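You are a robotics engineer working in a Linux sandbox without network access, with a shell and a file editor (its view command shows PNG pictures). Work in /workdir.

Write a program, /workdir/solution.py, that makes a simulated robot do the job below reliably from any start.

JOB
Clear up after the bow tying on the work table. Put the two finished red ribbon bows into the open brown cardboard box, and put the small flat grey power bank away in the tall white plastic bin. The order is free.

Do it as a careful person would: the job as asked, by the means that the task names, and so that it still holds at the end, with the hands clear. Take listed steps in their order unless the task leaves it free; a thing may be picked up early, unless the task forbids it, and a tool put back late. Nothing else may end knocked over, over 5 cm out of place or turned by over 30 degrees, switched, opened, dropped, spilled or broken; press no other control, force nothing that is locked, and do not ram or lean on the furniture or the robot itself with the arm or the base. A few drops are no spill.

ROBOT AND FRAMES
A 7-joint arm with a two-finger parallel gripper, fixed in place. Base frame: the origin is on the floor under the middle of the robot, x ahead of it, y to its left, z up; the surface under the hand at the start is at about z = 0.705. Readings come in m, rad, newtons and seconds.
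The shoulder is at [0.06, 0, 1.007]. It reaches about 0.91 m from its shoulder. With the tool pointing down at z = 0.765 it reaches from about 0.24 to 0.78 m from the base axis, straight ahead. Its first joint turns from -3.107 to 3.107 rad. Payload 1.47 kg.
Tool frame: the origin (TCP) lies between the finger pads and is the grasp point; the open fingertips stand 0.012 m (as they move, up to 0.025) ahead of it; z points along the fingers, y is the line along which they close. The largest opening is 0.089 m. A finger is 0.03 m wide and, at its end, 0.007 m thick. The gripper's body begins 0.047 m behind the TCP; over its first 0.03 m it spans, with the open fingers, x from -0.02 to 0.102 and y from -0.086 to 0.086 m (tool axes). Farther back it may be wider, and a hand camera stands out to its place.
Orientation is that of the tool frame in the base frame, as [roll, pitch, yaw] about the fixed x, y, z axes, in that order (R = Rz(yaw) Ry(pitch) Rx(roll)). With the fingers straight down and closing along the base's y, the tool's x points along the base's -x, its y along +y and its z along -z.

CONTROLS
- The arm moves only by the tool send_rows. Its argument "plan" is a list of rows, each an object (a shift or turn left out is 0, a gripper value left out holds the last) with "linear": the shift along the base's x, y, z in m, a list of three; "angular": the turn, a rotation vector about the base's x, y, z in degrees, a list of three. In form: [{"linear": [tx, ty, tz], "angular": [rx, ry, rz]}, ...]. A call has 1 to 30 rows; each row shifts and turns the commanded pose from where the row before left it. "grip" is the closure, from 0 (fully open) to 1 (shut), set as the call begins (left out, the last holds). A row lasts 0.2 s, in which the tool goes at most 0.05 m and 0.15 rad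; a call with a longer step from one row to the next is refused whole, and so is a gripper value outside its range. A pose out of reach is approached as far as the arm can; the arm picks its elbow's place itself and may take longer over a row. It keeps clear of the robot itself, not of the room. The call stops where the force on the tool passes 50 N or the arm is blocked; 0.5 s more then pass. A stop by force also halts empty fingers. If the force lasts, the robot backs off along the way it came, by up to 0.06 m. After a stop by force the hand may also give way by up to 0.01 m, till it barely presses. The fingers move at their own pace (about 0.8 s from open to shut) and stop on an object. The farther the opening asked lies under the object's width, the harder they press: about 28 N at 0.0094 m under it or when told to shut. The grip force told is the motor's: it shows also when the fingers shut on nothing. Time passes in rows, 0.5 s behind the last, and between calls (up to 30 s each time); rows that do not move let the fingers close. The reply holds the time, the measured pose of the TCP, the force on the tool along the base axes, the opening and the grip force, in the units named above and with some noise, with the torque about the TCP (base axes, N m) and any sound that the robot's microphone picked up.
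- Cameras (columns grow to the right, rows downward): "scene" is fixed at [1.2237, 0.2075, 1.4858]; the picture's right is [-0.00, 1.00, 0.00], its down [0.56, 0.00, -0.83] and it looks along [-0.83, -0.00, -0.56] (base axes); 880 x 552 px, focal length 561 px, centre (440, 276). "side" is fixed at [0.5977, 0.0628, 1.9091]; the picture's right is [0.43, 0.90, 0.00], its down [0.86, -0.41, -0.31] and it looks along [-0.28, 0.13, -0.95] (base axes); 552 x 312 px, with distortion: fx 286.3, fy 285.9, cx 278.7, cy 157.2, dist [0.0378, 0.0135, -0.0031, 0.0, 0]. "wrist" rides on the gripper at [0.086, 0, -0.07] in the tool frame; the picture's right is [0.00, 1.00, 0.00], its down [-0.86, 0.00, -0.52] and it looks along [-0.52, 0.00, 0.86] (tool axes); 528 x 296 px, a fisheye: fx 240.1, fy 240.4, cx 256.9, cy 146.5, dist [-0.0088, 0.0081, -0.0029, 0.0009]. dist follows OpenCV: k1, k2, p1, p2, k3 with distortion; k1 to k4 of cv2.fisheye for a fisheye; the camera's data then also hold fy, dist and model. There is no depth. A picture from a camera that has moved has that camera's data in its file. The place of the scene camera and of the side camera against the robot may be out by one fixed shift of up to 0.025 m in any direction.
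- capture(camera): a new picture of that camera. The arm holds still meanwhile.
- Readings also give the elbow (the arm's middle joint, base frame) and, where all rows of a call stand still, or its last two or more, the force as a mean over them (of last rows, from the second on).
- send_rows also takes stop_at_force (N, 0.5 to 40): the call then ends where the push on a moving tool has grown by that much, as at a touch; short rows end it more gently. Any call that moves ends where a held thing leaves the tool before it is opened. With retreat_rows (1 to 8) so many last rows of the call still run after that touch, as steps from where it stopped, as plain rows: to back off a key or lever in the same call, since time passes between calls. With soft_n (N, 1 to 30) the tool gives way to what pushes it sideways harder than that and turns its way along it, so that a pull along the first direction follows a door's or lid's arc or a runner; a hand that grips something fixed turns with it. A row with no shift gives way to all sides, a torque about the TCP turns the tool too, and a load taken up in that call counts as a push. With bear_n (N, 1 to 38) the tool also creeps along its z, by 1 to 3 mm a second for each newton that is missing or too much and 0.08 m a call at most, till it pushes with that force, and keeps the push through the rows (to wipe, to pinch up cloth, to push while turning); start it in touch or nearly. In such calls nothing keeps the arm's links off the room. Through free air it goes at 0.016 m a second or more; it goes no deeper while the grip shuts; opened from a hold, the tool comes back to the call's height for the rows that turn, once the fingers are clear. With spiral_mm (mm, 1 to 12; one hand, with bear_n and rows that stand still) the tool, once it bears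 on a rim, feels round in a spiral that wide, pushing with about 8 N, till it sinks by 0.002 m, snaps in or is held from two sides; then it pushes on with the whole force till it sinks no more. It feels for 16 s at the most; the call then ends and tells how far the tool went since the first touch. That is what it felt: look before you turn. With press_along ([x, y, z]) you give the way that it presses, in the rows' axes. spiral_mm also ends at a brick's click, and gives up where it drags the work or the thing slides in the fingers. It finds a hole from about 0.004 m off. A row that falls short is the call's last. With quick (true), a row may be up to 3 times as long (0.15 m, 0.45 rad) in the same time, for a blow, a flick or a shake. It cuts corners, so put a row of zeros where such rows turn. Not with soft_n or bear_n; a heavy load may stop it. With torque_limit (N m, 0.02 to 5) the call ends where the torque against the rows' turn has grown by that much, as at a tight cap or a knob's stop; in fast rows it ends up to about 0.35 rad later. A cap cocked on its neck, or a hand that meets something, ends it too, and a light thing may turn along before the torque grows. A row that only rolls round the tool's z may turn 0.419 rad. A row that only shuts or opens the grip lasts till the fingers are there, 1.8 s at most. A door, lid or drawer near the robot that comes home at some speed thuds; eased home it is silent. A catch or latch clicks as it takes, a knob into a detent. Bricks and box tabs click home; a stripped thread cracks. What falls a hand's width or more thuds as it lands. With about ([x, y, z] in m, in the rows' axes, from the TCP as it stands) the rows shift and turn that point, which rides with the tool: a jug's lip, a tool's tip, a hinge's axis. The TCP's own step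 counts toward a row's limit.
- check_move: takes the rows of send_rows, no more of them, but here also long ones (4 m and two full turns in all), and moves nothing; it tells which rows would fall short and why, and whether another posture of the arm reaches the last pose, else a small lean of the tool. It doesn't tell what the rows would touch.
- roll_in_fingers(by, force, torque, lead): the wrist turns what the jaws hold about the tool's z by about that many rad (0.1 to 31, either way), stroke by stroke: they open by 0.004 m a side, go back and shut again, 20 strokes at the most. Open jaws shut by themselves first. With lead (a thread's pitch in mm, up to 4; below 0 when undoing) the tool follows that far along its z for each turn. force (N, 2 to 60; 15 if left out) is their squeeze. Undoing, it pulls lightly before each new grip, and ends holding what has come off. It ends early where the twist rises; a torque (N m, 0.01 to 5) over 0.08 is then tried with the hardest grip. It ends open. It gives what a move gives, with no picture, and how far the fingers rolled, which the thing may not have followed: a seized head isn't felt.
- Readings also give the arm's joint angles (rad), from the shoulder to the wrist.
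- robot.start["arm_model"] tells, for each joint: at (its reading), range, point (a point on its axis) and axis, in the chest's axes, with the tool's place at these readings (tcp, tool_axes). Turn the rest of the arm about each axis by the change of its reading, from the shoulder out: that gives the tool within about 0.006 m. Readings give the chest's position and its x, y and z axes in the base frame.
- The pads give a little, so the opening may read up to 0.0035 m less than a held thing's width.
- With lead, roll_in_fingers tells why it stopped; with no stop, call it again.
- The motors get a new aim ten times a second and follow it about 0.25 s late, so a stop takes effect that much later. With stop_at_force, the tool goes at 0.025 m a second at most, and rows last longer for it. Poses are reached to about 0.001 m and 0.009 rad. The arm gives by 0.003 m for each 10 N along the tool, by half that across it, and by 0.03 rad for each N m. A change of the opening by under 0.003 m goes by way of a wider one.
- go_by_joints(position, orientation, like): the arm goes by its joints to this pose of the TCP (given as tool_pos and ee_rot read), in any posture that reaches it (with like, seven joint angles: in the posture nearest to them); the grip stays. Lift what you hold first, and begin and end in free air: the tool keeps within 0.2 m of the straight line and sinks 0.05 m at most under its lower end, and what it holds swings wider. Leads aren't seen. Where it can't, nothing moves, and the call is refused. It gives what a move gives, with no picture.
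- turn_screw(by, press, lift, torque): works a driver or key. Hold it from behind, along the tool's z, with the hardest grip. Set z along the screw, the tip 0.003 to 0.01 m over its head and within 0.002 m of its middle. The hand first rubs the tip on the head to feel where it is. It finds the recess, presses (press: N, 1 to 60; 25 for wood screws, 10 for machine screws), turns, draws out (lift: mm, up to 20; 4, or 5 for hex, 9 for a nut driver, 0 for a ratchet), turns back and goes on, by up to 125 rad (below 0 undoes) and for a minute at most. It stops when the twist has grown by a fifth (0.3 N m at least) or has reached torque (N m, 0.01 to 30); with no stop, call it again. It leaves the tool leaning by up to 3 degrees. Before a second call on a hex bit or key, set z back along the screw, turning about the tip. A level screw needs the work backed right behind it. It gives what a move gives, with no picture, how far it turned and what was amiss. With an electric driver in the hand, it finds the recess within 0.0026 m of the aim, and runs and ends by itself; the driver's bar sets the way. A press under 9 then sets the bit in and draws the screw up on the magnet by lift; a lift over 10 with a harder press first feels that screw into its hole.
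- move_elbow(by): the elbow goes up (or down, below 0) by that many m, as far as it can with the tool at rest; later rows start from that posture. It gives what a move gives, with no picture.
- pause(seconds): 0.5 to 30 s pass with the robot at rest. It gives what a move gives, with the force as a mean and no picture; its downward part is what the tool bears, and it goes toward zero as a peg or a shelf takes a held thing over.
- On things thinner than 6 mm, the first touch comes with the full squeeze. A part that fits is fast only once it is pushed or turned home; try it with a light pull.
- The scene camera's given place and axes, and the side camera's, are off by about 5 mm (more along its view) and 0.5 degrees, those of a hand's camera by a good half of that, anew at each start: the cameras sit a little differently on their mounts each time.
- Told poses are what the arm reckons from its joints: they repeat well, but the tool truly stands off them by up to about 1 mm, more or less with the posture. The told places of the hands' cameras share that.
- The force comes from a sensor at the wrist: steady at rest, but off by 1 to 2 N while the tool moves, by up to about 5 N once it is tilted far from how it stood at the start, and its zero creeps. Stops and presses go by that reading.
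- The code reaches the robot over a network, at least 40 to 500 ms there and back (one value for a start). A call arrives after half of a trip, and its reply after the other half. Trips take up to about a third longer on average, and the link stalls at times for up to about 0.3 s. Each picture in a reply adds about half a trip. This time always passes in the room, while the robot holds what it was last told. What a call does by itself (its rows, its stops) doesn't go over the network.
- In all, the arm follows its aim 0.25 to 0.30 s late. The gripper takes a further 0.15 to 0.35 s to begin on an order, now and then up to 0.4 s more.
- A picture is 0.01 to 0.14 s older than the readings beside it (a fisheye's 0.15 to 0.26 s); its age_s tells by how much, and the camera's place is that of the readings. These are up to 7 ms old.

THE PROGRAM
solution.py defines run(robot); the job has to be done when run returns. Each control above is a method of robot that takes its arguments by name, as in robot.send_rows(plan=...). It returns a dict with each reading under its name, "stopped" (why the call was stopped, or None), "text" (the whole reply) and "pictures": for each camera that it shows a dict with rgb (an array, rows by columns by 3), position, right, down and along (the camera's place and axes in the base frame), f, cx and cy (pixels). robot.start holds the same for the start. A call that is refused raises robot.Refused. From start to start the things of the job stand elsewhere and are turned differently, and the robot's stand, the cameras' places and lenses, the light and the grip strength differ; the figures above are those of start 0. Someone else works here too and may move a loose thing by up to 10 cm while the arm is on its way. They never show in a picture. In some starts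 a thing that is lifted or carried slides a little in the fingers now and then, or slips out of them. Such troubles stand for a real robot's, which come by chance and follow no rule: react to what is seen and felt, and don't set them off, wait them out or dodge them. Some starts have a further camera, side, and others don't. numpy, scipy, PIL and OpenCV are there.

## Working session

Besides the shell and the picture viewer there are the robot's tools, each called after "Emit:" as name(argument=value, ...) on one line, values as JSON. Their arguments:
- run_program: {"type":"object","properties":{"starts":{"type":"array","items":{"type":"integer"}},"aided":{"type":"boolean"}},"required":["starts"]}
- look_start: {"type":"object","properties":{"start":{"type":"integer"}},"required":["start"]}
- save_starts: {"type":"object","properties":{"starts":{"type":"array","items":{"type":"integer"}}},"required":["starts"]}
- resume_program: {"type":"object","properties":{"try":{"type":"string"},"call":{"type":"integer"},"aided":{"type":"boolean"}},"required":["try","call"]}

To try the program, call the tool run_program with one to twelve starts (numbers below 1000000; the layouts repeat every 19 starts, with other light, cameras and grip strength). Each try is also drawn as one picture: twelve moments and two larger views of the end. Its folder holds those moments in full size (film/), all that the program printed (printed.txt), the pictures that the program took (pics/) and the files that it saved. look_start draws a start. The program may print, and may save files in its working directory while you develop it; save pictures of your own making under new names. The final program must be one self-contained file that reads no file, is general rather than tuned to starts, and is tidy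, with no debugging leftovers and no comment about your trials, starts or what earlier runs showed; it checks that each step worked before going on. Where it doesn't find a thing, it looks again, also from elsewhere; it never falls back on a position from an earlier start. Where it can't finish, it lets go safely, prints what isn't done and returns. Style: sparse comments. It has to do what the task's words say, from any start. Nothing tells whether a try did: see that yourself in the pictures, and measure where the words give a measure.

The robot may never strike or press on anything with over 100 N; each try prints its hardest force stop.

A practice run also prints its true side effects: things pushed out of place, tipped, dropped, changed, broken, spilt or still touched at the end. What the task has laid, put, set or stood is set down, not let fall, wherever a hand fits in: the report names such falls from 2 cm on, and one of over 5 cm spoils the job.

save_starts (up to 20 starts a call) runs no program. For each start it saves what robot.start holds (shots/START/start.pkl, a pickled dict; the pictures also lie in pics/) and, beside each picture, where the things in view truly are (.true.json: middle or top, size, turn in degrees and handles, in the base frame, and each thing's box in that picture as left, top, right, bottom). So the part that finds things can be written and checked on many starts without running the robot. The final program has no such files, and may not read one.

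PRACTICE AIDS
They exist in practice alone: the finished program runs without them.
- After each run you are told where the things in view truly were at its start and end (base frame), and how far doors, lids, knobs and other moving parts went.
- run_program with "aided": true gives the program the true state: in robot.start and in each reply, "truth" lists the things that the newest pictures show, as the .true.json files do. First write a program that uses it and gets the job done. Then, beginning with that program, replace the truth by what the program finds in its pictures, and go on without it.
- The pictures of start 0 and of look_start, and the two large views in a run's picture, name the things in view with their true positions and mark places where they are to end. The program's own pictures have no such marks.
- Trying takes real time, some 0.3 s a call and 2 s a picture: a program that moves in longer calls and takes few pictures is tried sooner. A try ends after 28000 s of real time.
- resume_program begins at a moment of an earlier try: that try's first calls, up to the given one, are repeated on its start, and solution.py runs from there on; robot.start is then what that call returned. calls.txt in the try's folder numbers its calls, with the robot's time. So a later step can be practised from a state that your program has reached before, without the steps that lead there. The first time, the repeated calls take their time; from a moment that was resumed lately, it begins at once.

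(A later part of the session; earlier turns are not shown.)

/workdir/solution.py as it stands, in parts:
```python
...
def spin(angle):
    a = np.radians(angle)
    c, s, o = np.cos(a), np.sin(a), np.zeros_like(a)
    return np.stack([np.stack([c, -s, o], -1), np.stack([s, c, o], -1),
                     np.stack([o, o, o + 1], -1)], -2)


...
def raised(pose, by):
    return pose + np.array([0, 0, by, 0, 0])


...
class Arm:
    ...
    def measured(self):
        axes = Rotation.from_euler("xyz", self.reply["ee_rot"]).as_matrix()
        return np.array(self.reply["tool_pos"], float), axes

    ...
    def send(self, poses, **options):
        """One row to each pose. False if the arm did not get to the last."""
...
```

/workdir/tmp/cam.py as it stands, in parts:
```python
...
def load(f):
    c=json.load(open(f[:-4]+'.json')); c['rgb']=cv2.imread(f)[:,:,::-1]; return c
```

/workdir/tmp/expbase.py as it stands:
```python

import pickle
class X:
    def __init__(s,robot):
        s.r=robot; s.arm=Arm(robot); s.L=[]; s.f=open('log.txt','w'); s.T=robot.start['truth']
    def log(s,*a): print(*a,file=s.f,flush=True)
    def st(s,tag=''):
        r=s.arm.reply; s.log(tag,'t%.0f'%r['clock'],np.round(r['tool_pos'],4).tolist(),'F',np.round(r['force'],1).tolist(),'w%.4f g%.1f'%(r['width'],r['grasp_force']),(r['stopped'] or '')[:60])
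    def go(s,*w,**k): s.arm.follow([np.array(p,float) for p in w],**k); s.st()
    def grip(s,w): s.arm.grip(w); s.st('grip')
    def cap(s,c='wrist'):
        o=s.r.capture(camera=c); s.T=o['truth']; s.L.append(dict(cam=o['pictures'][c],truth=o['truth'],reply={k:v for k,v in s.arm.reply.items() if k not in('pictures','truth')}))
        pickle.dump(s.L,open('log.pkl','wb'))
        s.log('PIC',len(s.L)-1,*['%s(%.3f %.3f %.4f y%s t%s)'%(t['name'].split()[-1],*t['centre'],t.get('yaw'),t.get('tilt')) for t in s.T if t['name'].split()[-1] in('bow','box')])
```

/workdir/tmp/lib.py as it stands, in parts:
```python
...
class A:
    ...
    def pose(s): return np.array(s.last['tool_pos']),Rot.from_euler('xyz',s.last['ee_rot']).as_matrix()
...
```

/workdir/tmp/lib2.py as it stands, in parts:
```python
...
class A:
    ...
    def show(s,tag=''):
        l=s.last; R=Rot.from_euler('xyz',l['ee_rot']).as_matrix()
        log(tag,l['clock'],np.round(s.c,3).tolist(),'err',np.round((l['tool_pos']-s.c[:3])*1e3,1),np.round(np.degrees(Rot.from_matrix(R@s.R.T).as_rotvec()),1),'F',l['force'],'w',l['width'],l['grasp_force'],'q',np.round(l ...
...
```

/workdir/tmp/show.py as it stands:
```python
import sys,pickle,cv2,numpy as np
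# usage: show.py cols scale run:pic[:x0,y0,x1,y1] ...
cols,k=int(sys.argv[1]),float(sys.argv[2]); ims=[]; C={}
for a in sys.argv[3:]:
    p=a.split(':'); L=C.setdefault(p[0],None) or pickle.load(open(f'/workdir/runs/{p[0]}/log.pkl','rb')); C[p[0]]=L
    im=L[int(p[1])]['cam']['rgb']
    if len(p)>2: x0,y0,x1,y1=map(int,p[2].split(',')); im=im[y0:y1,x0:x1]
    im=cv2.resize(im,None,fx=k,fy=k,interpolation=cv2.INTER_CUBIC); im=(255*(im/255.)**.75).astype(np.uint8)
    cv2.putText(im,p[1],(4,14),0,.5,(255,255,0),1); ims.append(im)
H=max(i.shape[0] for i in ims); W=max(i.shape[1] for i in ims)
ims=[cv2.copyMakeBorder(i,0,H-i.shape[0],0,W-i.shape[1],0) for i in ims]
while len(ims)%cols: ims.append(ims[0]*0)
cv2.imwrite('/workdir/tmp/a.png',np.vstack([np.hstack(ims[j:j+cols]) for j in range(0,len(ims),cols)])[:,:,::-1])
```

View /workdir/tmp/a.png

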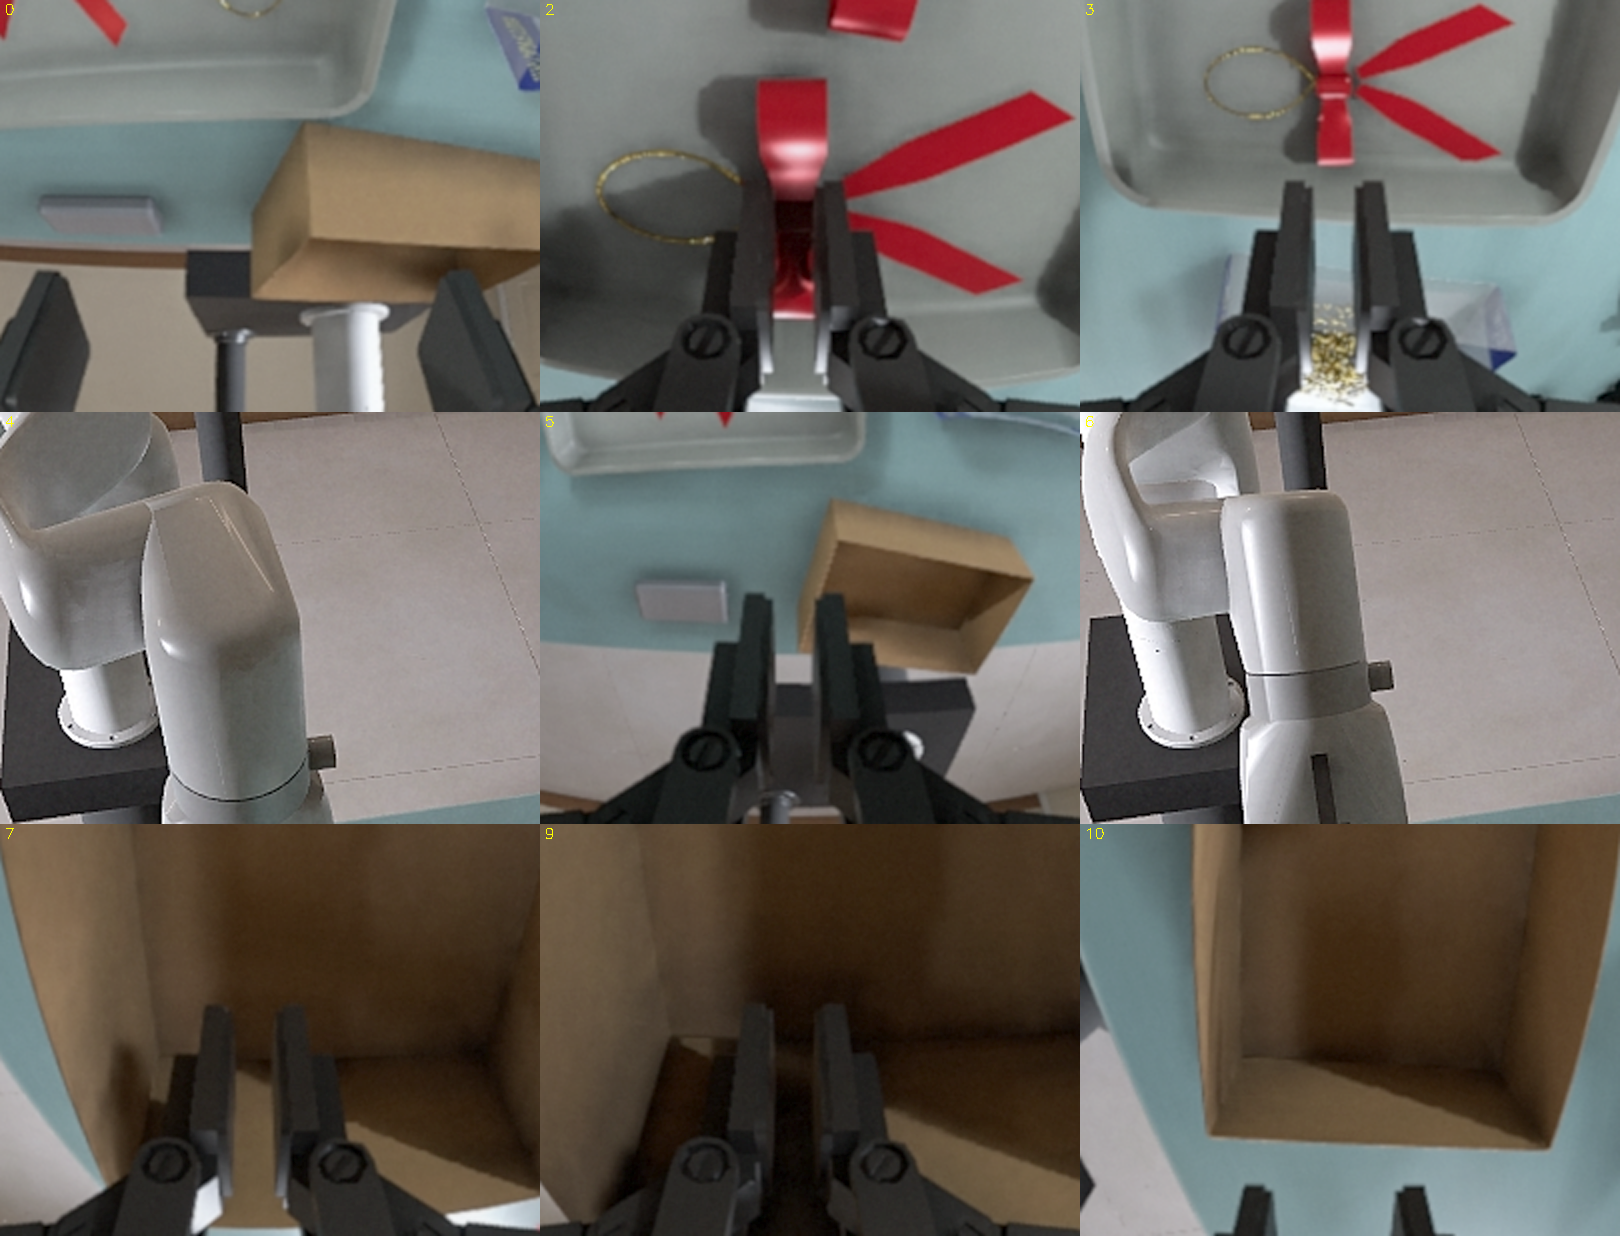

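```bash
cd /workdir && cat > tmp/expB.py <<'E'
def run(robot):
    x=X(robot); a=x.arm
    def bow(): 
        t=min([t for t in x.T if 'bow' in t['name']],key=lambda t:t['centre'][1]); return np.array(t['centre'][:2]),t['yaw']
    def exact(p):
        p=np.array(p,float); x.go(p,step=.005)
        e=p[:3]-a.measured()[0]
        if np.abs(e).max()>.0004: x.go(a.pose+np.r_[e,0,0],step=.005)
    c,y=bow()
    x.go([.55,.1,1.0,60,0],[*c,.80,y,0]); x.grip(.032); x.cap()
    for along,z in ((.028,.745),(.028,.741),(0,.742),(0,.741),(0,.740)):
        c,y=bow(); c=c+along*spin(y)[:2,0]
        x.log('--- along',along,'z',z)
        x.go([*c,.76,y,0],step=.01); exact([*c,z,y,0])
        for w in (.02,.0155,.0105): x.grip(w)
        p=a.pose.copy()
        x.go(raised(p,.03),step=.01); x.cap()
        x.go(raised(p,.001),step=.005); x.grip(.032); x.go(raised(p,.02),step=.01); x.cap()
E
cat src/p[123].py tmp/expbase.py tmp/expB.py > solution.py
```

```text
(no output)
```

Emit:
run_program(starts=[38], aided=true)

```text
start 38: the program ran to its end; ended at 95 s after 64 calls; force stops 0; side effects: none; picture: runs/015_start38/film.png
truly, at the start (base frame, m): ribbon bow middle [0.686, 0.137, 0.713], turned 96.0 degrees; small packing box middle [0.464, -0.073, 0.745], turned -163.0 degrees; ribbon bow middle [0.699, 0.23, 0.713], turned -94.0 degrees; grey power bank middle [0.4, 0.27, 0.715], turned 90.0 degrees; white plastic bin middle [0.369, 0.523, 0.84], turned 87.0 degrees
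truly, at the end (base frame, m): ribbon bow middle [0.678, 0.136, 0.726], turned 98.0 degrees; small packing box middle [0.464, -0.073, 0.745], turned -163.0 degrees; ribbon bow middle [0.702, 0.234, 0.714], turned -92.0 degrees; grey power bank middle [0.4, 0.27, 0.715], turned 90.0 degrees; white plastic bin middle [0.369, 0.523, 0.84], turned 87.0 degrees; tied ribbon middle [0.693, 0.137, 0.721], its own corners [[0.673, 0.142, 0.729], [0.688, 0.132, 0.723], [0.765, 0.104, 0.711], [0.673, 0.142, 0.725]], 100% lying open; gold elastic cord middle [0.651, 0.132, 0.712]; bow tray middle [0.695, 0.23, 0.723], turned 92.0 degrees; tied ribbon middle [0.686, 0.235, 0.714], its own corners [[0.706, 0.228, 0.717], [0.693, 0.24, 0.713], [0.621, 0.269, 0.71], [0.706, 0.228, 0.713]], 100% lying open; gold elastic cord middle [0.735, 0.234, 0.711]; gold elastic loop middle [0.722, -0.051, 0.718]; gold elastic loop middle [0.723, -0.05, 0.71]; gold elastic loop middle [0.701, -0.057, 0.712]; gold elastic loop middle [0.692, -0.059, 0.709]; gold elastic loop middle [0.735, -0.054, 0.714]; gold elastic loop middle [0.727, -0.06, 0.713]
```

```bash
cd /workdir && cut -c1-150 runs/015_start38/log.txt; python tmp/show.py 4 2 015_start38:{0,1,2,3,5,7,9,10}:160,110,360,290
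```

```text
 t11 [0.6861, 0.1372, 0.801] F [-0.2, -0.2, 0.1] w0.0889 g0.1 
grip t12 [0.6861, 0.137, 0.8011] F [-0.2, -0.2, 0.0] w0.0317 g0.1 
PIC 0 bow(0.686 0.137 0.7130 y96.0 t0) box(0.464 -0.073 0.7450 y-163.0 t0) bow(0.699 0.230 0.7130 y-94.0 t0)
--- along 0.028 z 0.745
 t14 [0.6831, 0.1655, 0.7615] F [-0.1, -0.1, 0.2] w0.0317 g0.0 
 t16 [0.6834, 0.1649, 0.7467] F [0.0, 0.2, 0.3] w0.0317 g0.1 
 t16 [0.6832, 0.1654, 0.7451] F [-0.4, -0.1, 0.0] w0.0317 g0.1 
grip t18 [0.6832, 0.1654, 0.7451] F [-0.5, -0.4, 0.0] w0.0196 g0.0 
grip t19 [0.6832, 0.1654, 0.7451] F [-0.4, -0.4, 0.0] w0.0156 g0.0 
grip t24 [0.6832, 0.1654, 0.7451] F [-0.3, -0.2, 0.0] w0.0103 g0.1 
 t26 [0.6832, 0.165, 0.7752] F [-0.1, -0.5, -0.2] w0.0103 g0.0 
PIC 1 bow(0.687 0.139 0.7130 y96.0 t0) box(0.464 -0.073 0.7450 y-163.0 t0) bow(0.699 0.230 0.7130 y-94.0 t0)
 t28 [0.6828, 0.1651, 0.746] F [-0.1, -0.2, -0.1] w0.0103 g0.1 
grip t29 [0.6829, 0.1648, 0.7461] F [-0.1, -0.2, -0.1] w0.0317 g0.1 
 t30 [0.6828, 0.1646, 0.7651] F [-0.5, -0.1, 0.3] w0.0317 g0.1 
PIC 2 bow(0.687 0.139 0.7130 y96.0 t0) box(0.464 -0.073 0.7450 y-163.0 t0) bow(0.699 0.230 0.7130 y-94.0 t0)
--- along 0.028 z 0.741
 t31 [0.6837, 0.1674, 0.7621] F [-0.4, -0.3, 0.0] w0.0317 g0.0 
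 t32 [0.6845, 0.1672, 0.7425] F [0.1, 0.1, -0.1] w0.0317 g0.1 
 t33 [0.6841, 0.1664, 0.7416] F [-0.1, -0.1, 0.0] w0.0317 g0.2 
grip t35 [0.6838, 0.1667, 0.7415] F [-0.5, -0.1, -0.1] w0.0196 g0.0 
grip t36 [0.6838, 0.1666, 0.7415] F [-0.5, -0.2, -0.1] w0.0156 g0.1 
grip t42 [0.6838, 0.1666, 0.7416] F [-0.2, -0.2, 0.1] w0.0108 g0.0 
 t44 [0.6835, 0.1672, 0.7715] F [-0.2, 0.0, -0.1] w0.0103 g0.0 
PIC 3 bow(0.687 0.140 0.7130 y95.0 t0) box(0.464 -0.073 0.7450 y-163.0 t0) bow(0.699 0.230 0.7130 y-94.0 t0)
 t45 [0.6835, 0.1666, 0.7424] F [-0.4, 0.0, 0.1] w0.0103 g0.1 
grip t47 [0.6834, 0.1667, 0.7424] F [-0.1, -0.1, 0.2] w0.0317 g0.1 
 t48 [0.6836, 0.1666, 0.7617] F [-0.2, 0.0, -0.1] w0.0317 g0.1 
PIC 4 bow(0.687 0.140 0.7130 y96.0 t0) box(0.464 -0.073 0.7450 y-163.0 t0) bow(0.699 0.230 0.7130 y-94.0 t0)
--- along 0 z 0.742
 t49 [0.6871, 0.1406, 0.7622] F [-0.1, -0.1, 0.2] w0.0317 g0.1 
 t50 [0.6869, 0.1403, 0.7438] F [-0.1, -0.2, 0.2] w0.0317 g0.1 
 t51 [0.6867, 0.1399, 0.7417] F [-0.2, -0.2, 0.2] w0.0317 g0.1 
grip t52 [0.6867, 0.1399, 0.7417] F [-0.2, -0.2, 0.2] w0.0196 g0.2 
grip t54 [0.687, 0.1399, 0.742] F [0.1, -0.1, 0.6] w0.0156 g0.3 
grip t59 [0.6871, 0.14, 0.7426] F [-0.1, -0.5, 1.3] w0.0108 g0.0 
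 t61 [0.6872, 0.1398, 0.7722] F [-0.1, -0.5, 0.4] w0.0108 g0.1 
PIC 5 bow(0.687 0.140 0.7130 y96.0 t0) box(0.464 -0.073 0.7450 y-163.0 t0) bow(0.700 0.230 0.7130 y-94.0 t0)
 t63 [0.6871, 0.1406, 0.7433] F [-0.2, 0.1, 0.5] w0.0108 g0.1 
grip t64 [0.6871, 0.1406, 0.7432] F [-0.2, 0.0, 0.4] w0.0317 g0.0 
 t65 [0.6862, 0.14, 0.7621] F [-0.4, -0.4, 0.0] w0.0317 g0.1 
PIC 6 bow(0.687 0.140 0.7130 y96.0 t0) box(0.464 -0.073 0.7450 y-163.0 t0) bow(0.700 0.230 0.7130 y-94.0 t0)
--- along 0 z 0.741
 t66 [0.6869, 0.1398, 0.762] F [-0.1, -0.2, 0.1] w0.0317 g0.0 
 t67 [0.6876, 0.1406, 0.7431] F [0.0, -0.4, 0.1] w0.0317 g0.1 
 t68 [0.6861, 0.1399, 0.7413] F [-0.3, -0.1, 0.4] w0.0317 g0.1 
grip t69 [0.6861, 0.1399, 0.7413] F [-0.2, -0.2, 0.2] w0.0196 g0.1 
grip t71 [0.6862, 0.14, 0.7415] F [0.0, -0.1, 0.8] w0.0156 g0.1 
grip t76 [0.6867, 0.1401, 0.7422] F [-0.4, -0.2, 2.6] w0.0108 g0.0 
 t78 [0.6869, 0.1398, 0.7711] F [-0.2, -0.1, 0.1] w0.0108 g0.0 
PIC 7 bow(0.686 0.137 0.7130 y97.0 t0) box(0.464 -0.073 0.7450 y-163.0 t0) bow(0.700 0.230 0.7130 y-94.0 t0)
 t80 [0.6866, 0.14, 0.7425] F [-0.4, -0.4, 2.1] w0.0108 g0.1 
grip t81 [0.6863, 0.1397, 0.742] F [0.0, -0.1, 0.2] w0.0317 g0.1 
 t82 [0.6866, 0.1399, 0.7613] F [-0.1, 0.0, -0.1] w0.0317 g0.2 
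PIC 8 bow(0.686 0.137 0.7130 y97.0 t0) box(0.464 -0.073 0.7450 y-163.0 t0) bow(0.700 0.230 0.7130 y-94.0 t0)
--- along 0 z 0.74
 t83 [0.6866, 0.1376, 0.7626] F [-0.2, 0.0, 0.0] w0.0317 g0.0 
 t84 [0.6861, 0.137, 0.7423] F [-0.1, -0.2, 0.0] w0.0317 g0.1 
 t85 [0.6861, 0.1371, 0.7405] F [0.1, -0.3, 0.5] w0.0317 g0.1 
grip t86 [0.6867, 0.1376, 0.7394] F [-0.2, -0.2, 0.4] w0.0196 g0.0 
grip t88 [0.6867, 0.1376, 0.7394] F [-0.2, -0.1, 0.5] w0.0156 g0.0 
grip t89 [0.6867, 0.1376, 0.7394] F [-0.2, 0.0, 0.5] w0.0128 g6.0 
 t90 [0.6855, 0.1376, 0.7703] F [-0.1, 0.0, 0.0] w0.0128 g5.7 
PIC 9 bow(0.686 0.137 0.7440 y97.0 t0) box(0.464 -0.073 0.7450 y-163.0 t0) bow(0.700 0.230 0.7130 y-94.0 t0)
 t92 [0.6862, 0.1375, 0.7409] F [-0.2, 0.0, 0.4] w0.0128 g5.2 
grip t94 [0.6861, 0.1375, 0.7408] F [-0.1, -0.2, 0.6] w0.0317 g0.1 
 t95 [0.6864, 0.1374, 0.7604] F [-0.1, 0.0, 0.2] w0.0317 g0.1 
PIC 10 bow(0.678 0.136 0.7260 y98.0 t8) box(0.464 -0.073 0.7450 y-163.0 t0) bow(0.702 0.234 0.7140 y-92.0 t0)
```

View /workdir/tmp/a.png

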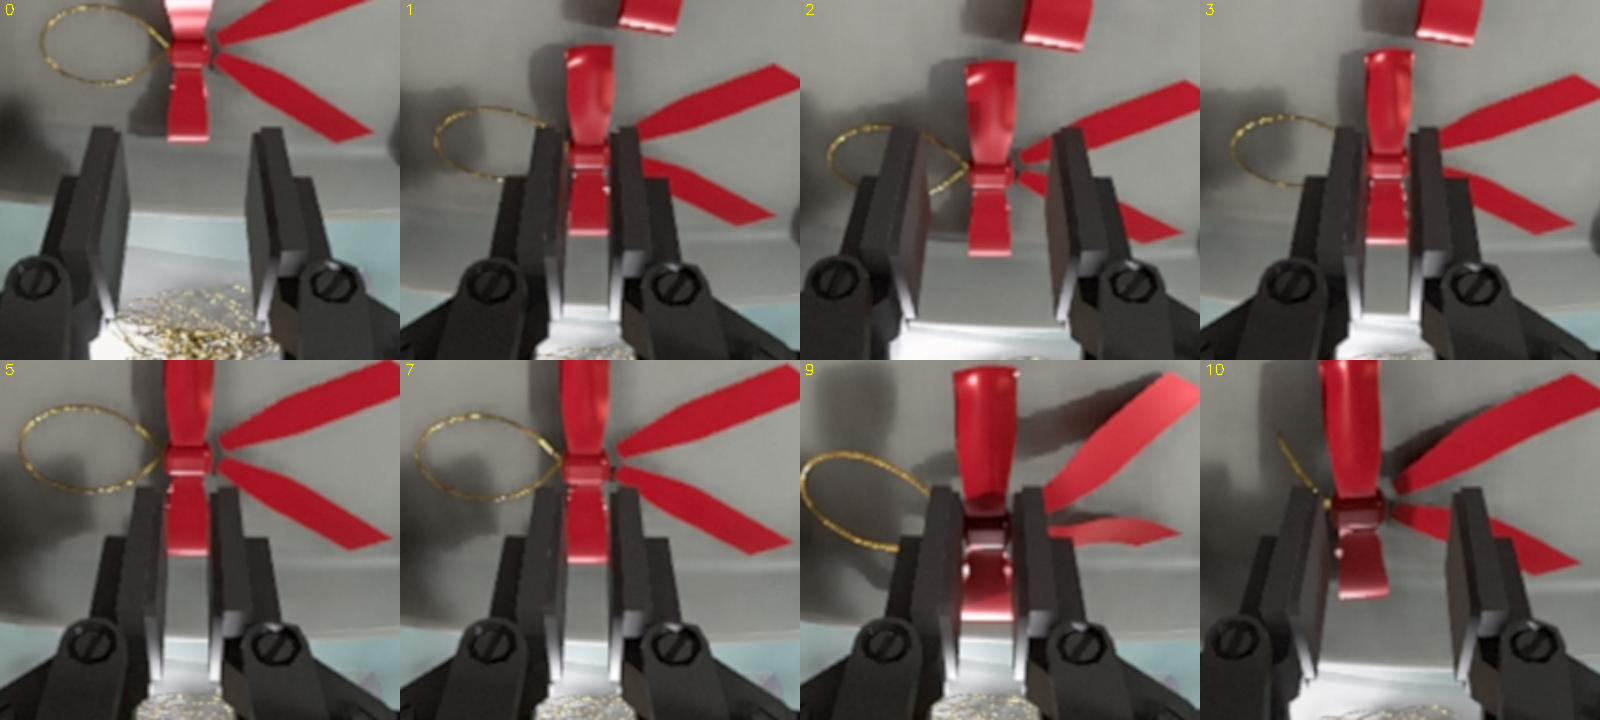

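```bash
cd /workdir && cat > tmp/expC.py <<'E'
def run(robot):
    x=X(robot); a=x.arm
    bows=sorted([t for t in x.T if 'bow' in t['name']],key=lambda t:t['centre'][1])
    box=[t for t in x.T if 'box' in t['name']][0]
    def exact(p):
        p=np.array(p,float); x.go(p,step=.005)
        x.go(a.pose,step=.005)
        e=p[:3]-a.measured()[0]
        if np.abs(e).max()>.0004: x.go(a.pose+np.r_[e,0,0],step=.005)
    x.go([.55,.1,1.0,60,0]); x.grip(.032)
    for k,b in enumerate(bows):
        c=np.array(b['centre'][:2]); y=b['yaw']%180
        x.go([*c,.88,y,0],[*c,.76,y,0]); exact([*c,.7405,y,0])
        for w in (.022,.018): x.grip(w)
        for _ in range(6):
            a.send(np.array([raised(a.pose,-.001)]*3)); x.st('probe')
            if a.reply['force'][2]>1.5: break
        exact([*c,.7392,y,0]); x.grip(.0105)
        x.go(raised(a.pose,.1),step=.02); x.cap()
        if k==0:
            x.go([.70,.2,1.05,0,30]); x.go([.76,.2,1.12,0,45]); x.cap('scene'); x.go([.6,.1,1.0,90,0])
        bc=np.array(box['centre'][:2]); h=(box['yaw']+90)%180; u,v=spin(h)[:2,0],spin(h)[:2,1]
        s=(-1,1)[k]   # tails side
        p=bc+u*.052*(-1,1)[k]
        x.go([*(p-s*.035*v),.90,h,0]); x.go([*(p-s*.035*v),.79,h,0],step=.01); x.cap()
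        x.go([*(p-s*.012*v),.768,h,0],step=.005); x.cap()
        x.go([*(p+s*.0*v),.745,h,0],step=.005); x.cap()
        x.grip(.032); x.go(raised(a.pose,.14),step=.015); x.cap()
    x.go([*bc,1.0,h,31]); x.cap()
E
cat src/p[123].py tmp/expbase.py tmp/expC.py > solution.py
```

```text
(no output)
```

Emit:
run_program(starts=[38], aided=true)

```text
start 38: the program ran to its end; ended at 100 s after 64 calls; force stops 0; side effects: none; picture: runs/016_start38/film.png
truly, at the start (base frame, m): ribbon bow middle [0.686, 0.137, 0.713], turned 96.0 degrees; small packing box middle [0.464, -0.073, 0.745], turned -163.0 degrees; ribbon bow middle [0.699, 0.23, 0.713], turned -94.0 degrees; grey power bank middle [0.4, 0.27, 0.715], turned 90.0 degrees; white plastic bin middle [0.369, 0.523, 0.84], turned 87.0 degrees
truly, at the end (base frame, m): ribbon bow middle [0.462, -0.127, 0.74], turned 89.0 degrees; small packing box middle [0.464, -0.072, 0.747], turned -164.0 degrees; ribbon bow middle [0.454, -0.02, 0.732], turned -73.0 degrees; grey power bank middle [0.4, 0.27, 0.715], turned 90.0 degrees; white plastic bin middle [0.369, 0.523, 0.84], turned 87.0 degrees; tied ribbon middle [0.474, -0.127, 0.736], its own corners [[0.457, -0.12, 0.742], [0.471, -0.133, 0.74], [0.488, -0.137, 0.712], [0.457, -0.121, 0.738]], 78% lying open; tied ribbon middle [0.444, -0.023, 0.728], its own corners [[0.461, -0.025, 0.735], [0.444, -0.018, 0.731], [0.435, -0.006, 0.711], [0.461, -0.025, 0.731]], 89% lying open; gold elastic loop middle [0.689, -0.076, 0.72]; gold elastic loop middle [0.683, -0.087, 0.714]; gold elastic loop middle [0.692, -0.101, 0.719]; gold elastic loop middle [0.683, -0.098, 0.71]; gold elastic loop middle [0.685, -0.112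, 0.713]; gold elastic loop middle [0.703, -0.078, 0.718]; gold elastic loop middle [0.7, -0.108, 0.718]; gold elastic loop middle [0.692, -0.059, 0.709]; gold elastic loop middle [0.702, -0.133, 0.719]
truly, parts that move: kitchen scale tare button slides from 0 (shut) to 2 (open) mm: -0 at the start, -0 to -0 on the way, -0 at the end
```

```bash
cd /workdir && cut -c1-170 runs/016_start38/log.txt | grep -v '^ t'; python - <<'E'
import pickle,cv2,numpy as np
L=pickle.load(open('/workdir/runs/016_start38/log.pkl','rb'))
c=L[1]['cam']; p=np.array(L[1]['reply']['tool_pos'])-c['position']; u=c['cx']+c['f']*(p@c['right'])/(p@c['along']); v=c['cy']+c['f']*(p@c['down'])/(p@c['along']); print(u,v,len(L))
u,v=int(u),int(v)
import os; os.system(f'python tmp/show.py 4 1.6 016_start38:1:{u-130},{v-70},{u+130},{v+130} '+' '.join(f'016_start38:{k}:130,70,390,290' for k in (0,2,3,4,5,6,7,8,9,10,11)))
E
```

```text
grip t11 [0.5497, 0.1001, 0.9989] F [0.1, -0.4, 0.0] w0.0317 g0.1 
grip t19 [0.6863, 0.1368, 0.7405] F [-0.3, -0.5, -0.2] w0.0216 g0.0 
grip t20 [0.6863, 0.1368, 0.7405] F [-0.4, -0.2, -0.1] w0.0176 g0.1 
probe t21 [0.6859, 0.137, 0.7395] F [-0.3, -0.3, 0.1] w0.0176 g0.1 
probe t22 [0.6861, 0.1369, 0.7384] F [-0.4, -0.3, 0.0] w0.0176 g0.0 
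probe t24 [0.6861, 0.1369, 0.7375] F [-0.3, -0.2, 0.0] w0.0176 g0.1 
probe t25 [0.6862, 0.137, 0.7366] F [-0.1, -0.3, 0.6] w0.0176 g0.2 
probe t26 [0.6861, 0.1371, 0.7361] F [-0.1, -0.5, 1.3] w0.0176 g0.1 
probe t27 [0.6862, 0.1371, 0.7358] F [-0.3, -0.2, 2.3] w0.0176 g0.0 
grip t31 [0.686, 0.1369, 0.7393] F [-0.4, -0.3, 0.1] w0.0128 g5.5 
PIC 0 bow(0.686 0.137 0.8140 y96.0 t1) box(0.464 -0.073 0.7450 y-163.0 t0) bow(0.699 0.230 0.7130 y-94.0 t0)
PIC 1 bow(0.778 0.200 1.1010 y1.0 t45) box(0.464 -0.073 0.7450 y-163.0 t0) bow(0.699 0.230 0.7130 y-94.0 t0)
PIC 2 bow(0.446 -0.133 0.7630 y107.0 t1) box(0.464 -0.073 0.7450 y-163.0 t0) bow(0.699 0.230 0.7130 y-94.0 t0)
PIC 3 bow(0.468 -0.126 0.7410 y107.0 t1) box(0.464 -0.073 0.7450 y-163.0 t0) bow(0.699 0.230 0.7130 y-94.0 t0)
PIC 4 bow(0.480 -0.123 0.7180 y107.0 t1) box(0.464 -0.073 0.7450 y-163.0 t0) bow(0.699 0.230 0.7130 y-94.0 t0)
grip t57 [0.4793, -0.1231, 0.7435] F [-0.2, -0.2, 0.3] w0.0317 g0.0 
PIC 5 bow(0.474 -0.125 0.7330 y97.0 t6) box(0.465 -0.072 0.7460 y-163.0 t1) bow(0.699 0.230 0.7130 y-94.0 t0)
grip t69 [0.6991, 0.2301, 0.7403] F [-0.1, -0.1, 0.3] w0.0216 g0.1 
grip t70 [0.6991, 0.2301, 0.7403] F [-0.1, -0.2, 0.2] w0.0231 g1.6 
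probe t72 [0.6988, 0.2302, 0.7393] F [0.1, -0.2, 0.5] w0.0180 g0.1 
probe t73 [0.699, 0.2302, 0.7384] F [0.1, -0.1, 0.5] w0.0180 g0.0 
probe t74 [0.699, 0.2299, 0.7374] F [-0.1, -0.3, 0.7] w0.0180 g0.1 
probe t75 [0.699, 0.2302, 0.7366] F [0.0, -0.3, 0.8] w0.0180 g0.1 
probe t76 [0.699, 0.2303, 0.7358] F [-0.3, -0.3, 2.0] w0.0180 g0.1 
grip t80 [0.6988, 0.2302, 0.7391] F [-0.3, -0.1, 0.3] w0.0128 g6.7 
PIC 6 box(0.465 -0.072 0.7460 y-163.0 t1) bow(0.700 0.229 0.8140 y-94.0 t0)
PIC 7 box(0.465 -0.072 0.7460 y-163.0 t1) bow(0.483 -0.013 0.7620 y-73.0 t0)
PIC 8 bow(0.474 -0.125 0.7330 y97.0 t6) box(0.465 -0.072 0.7460 y-163.0 t1) bow(0.461 -0.020 0.7410 y-73.0 t0)
PIC 9 bow(0.474 -0.125 0.7330 y97.0 t6) box(0.465 -0.072 0.7460 y-163.0 t1) bow(0.449 -0.024 0.7180 y-73.0 t0)
grip t94 [0.4491, -0.0227, 0.7434] F [-0.3, -0.1, 0.2] w0.0323 g0.1 
PIC 10 bow(0.462 -0.127 0.7400 y89.0 t6) box(0.464 -0.072 0.7470 y-164.0 t0) bow(0.454 -0.020 0.7320 y-73.0 t5)
PIC 11 bow(0.462 -0.127 0.7400 y89.0 t6) box(0.464 -0.072 0.7470 y-164.0 t0) bow(0.454 -0.020 0.7320 y-73.0 t5)
625.5295714477065 349.70518127668913 12
```

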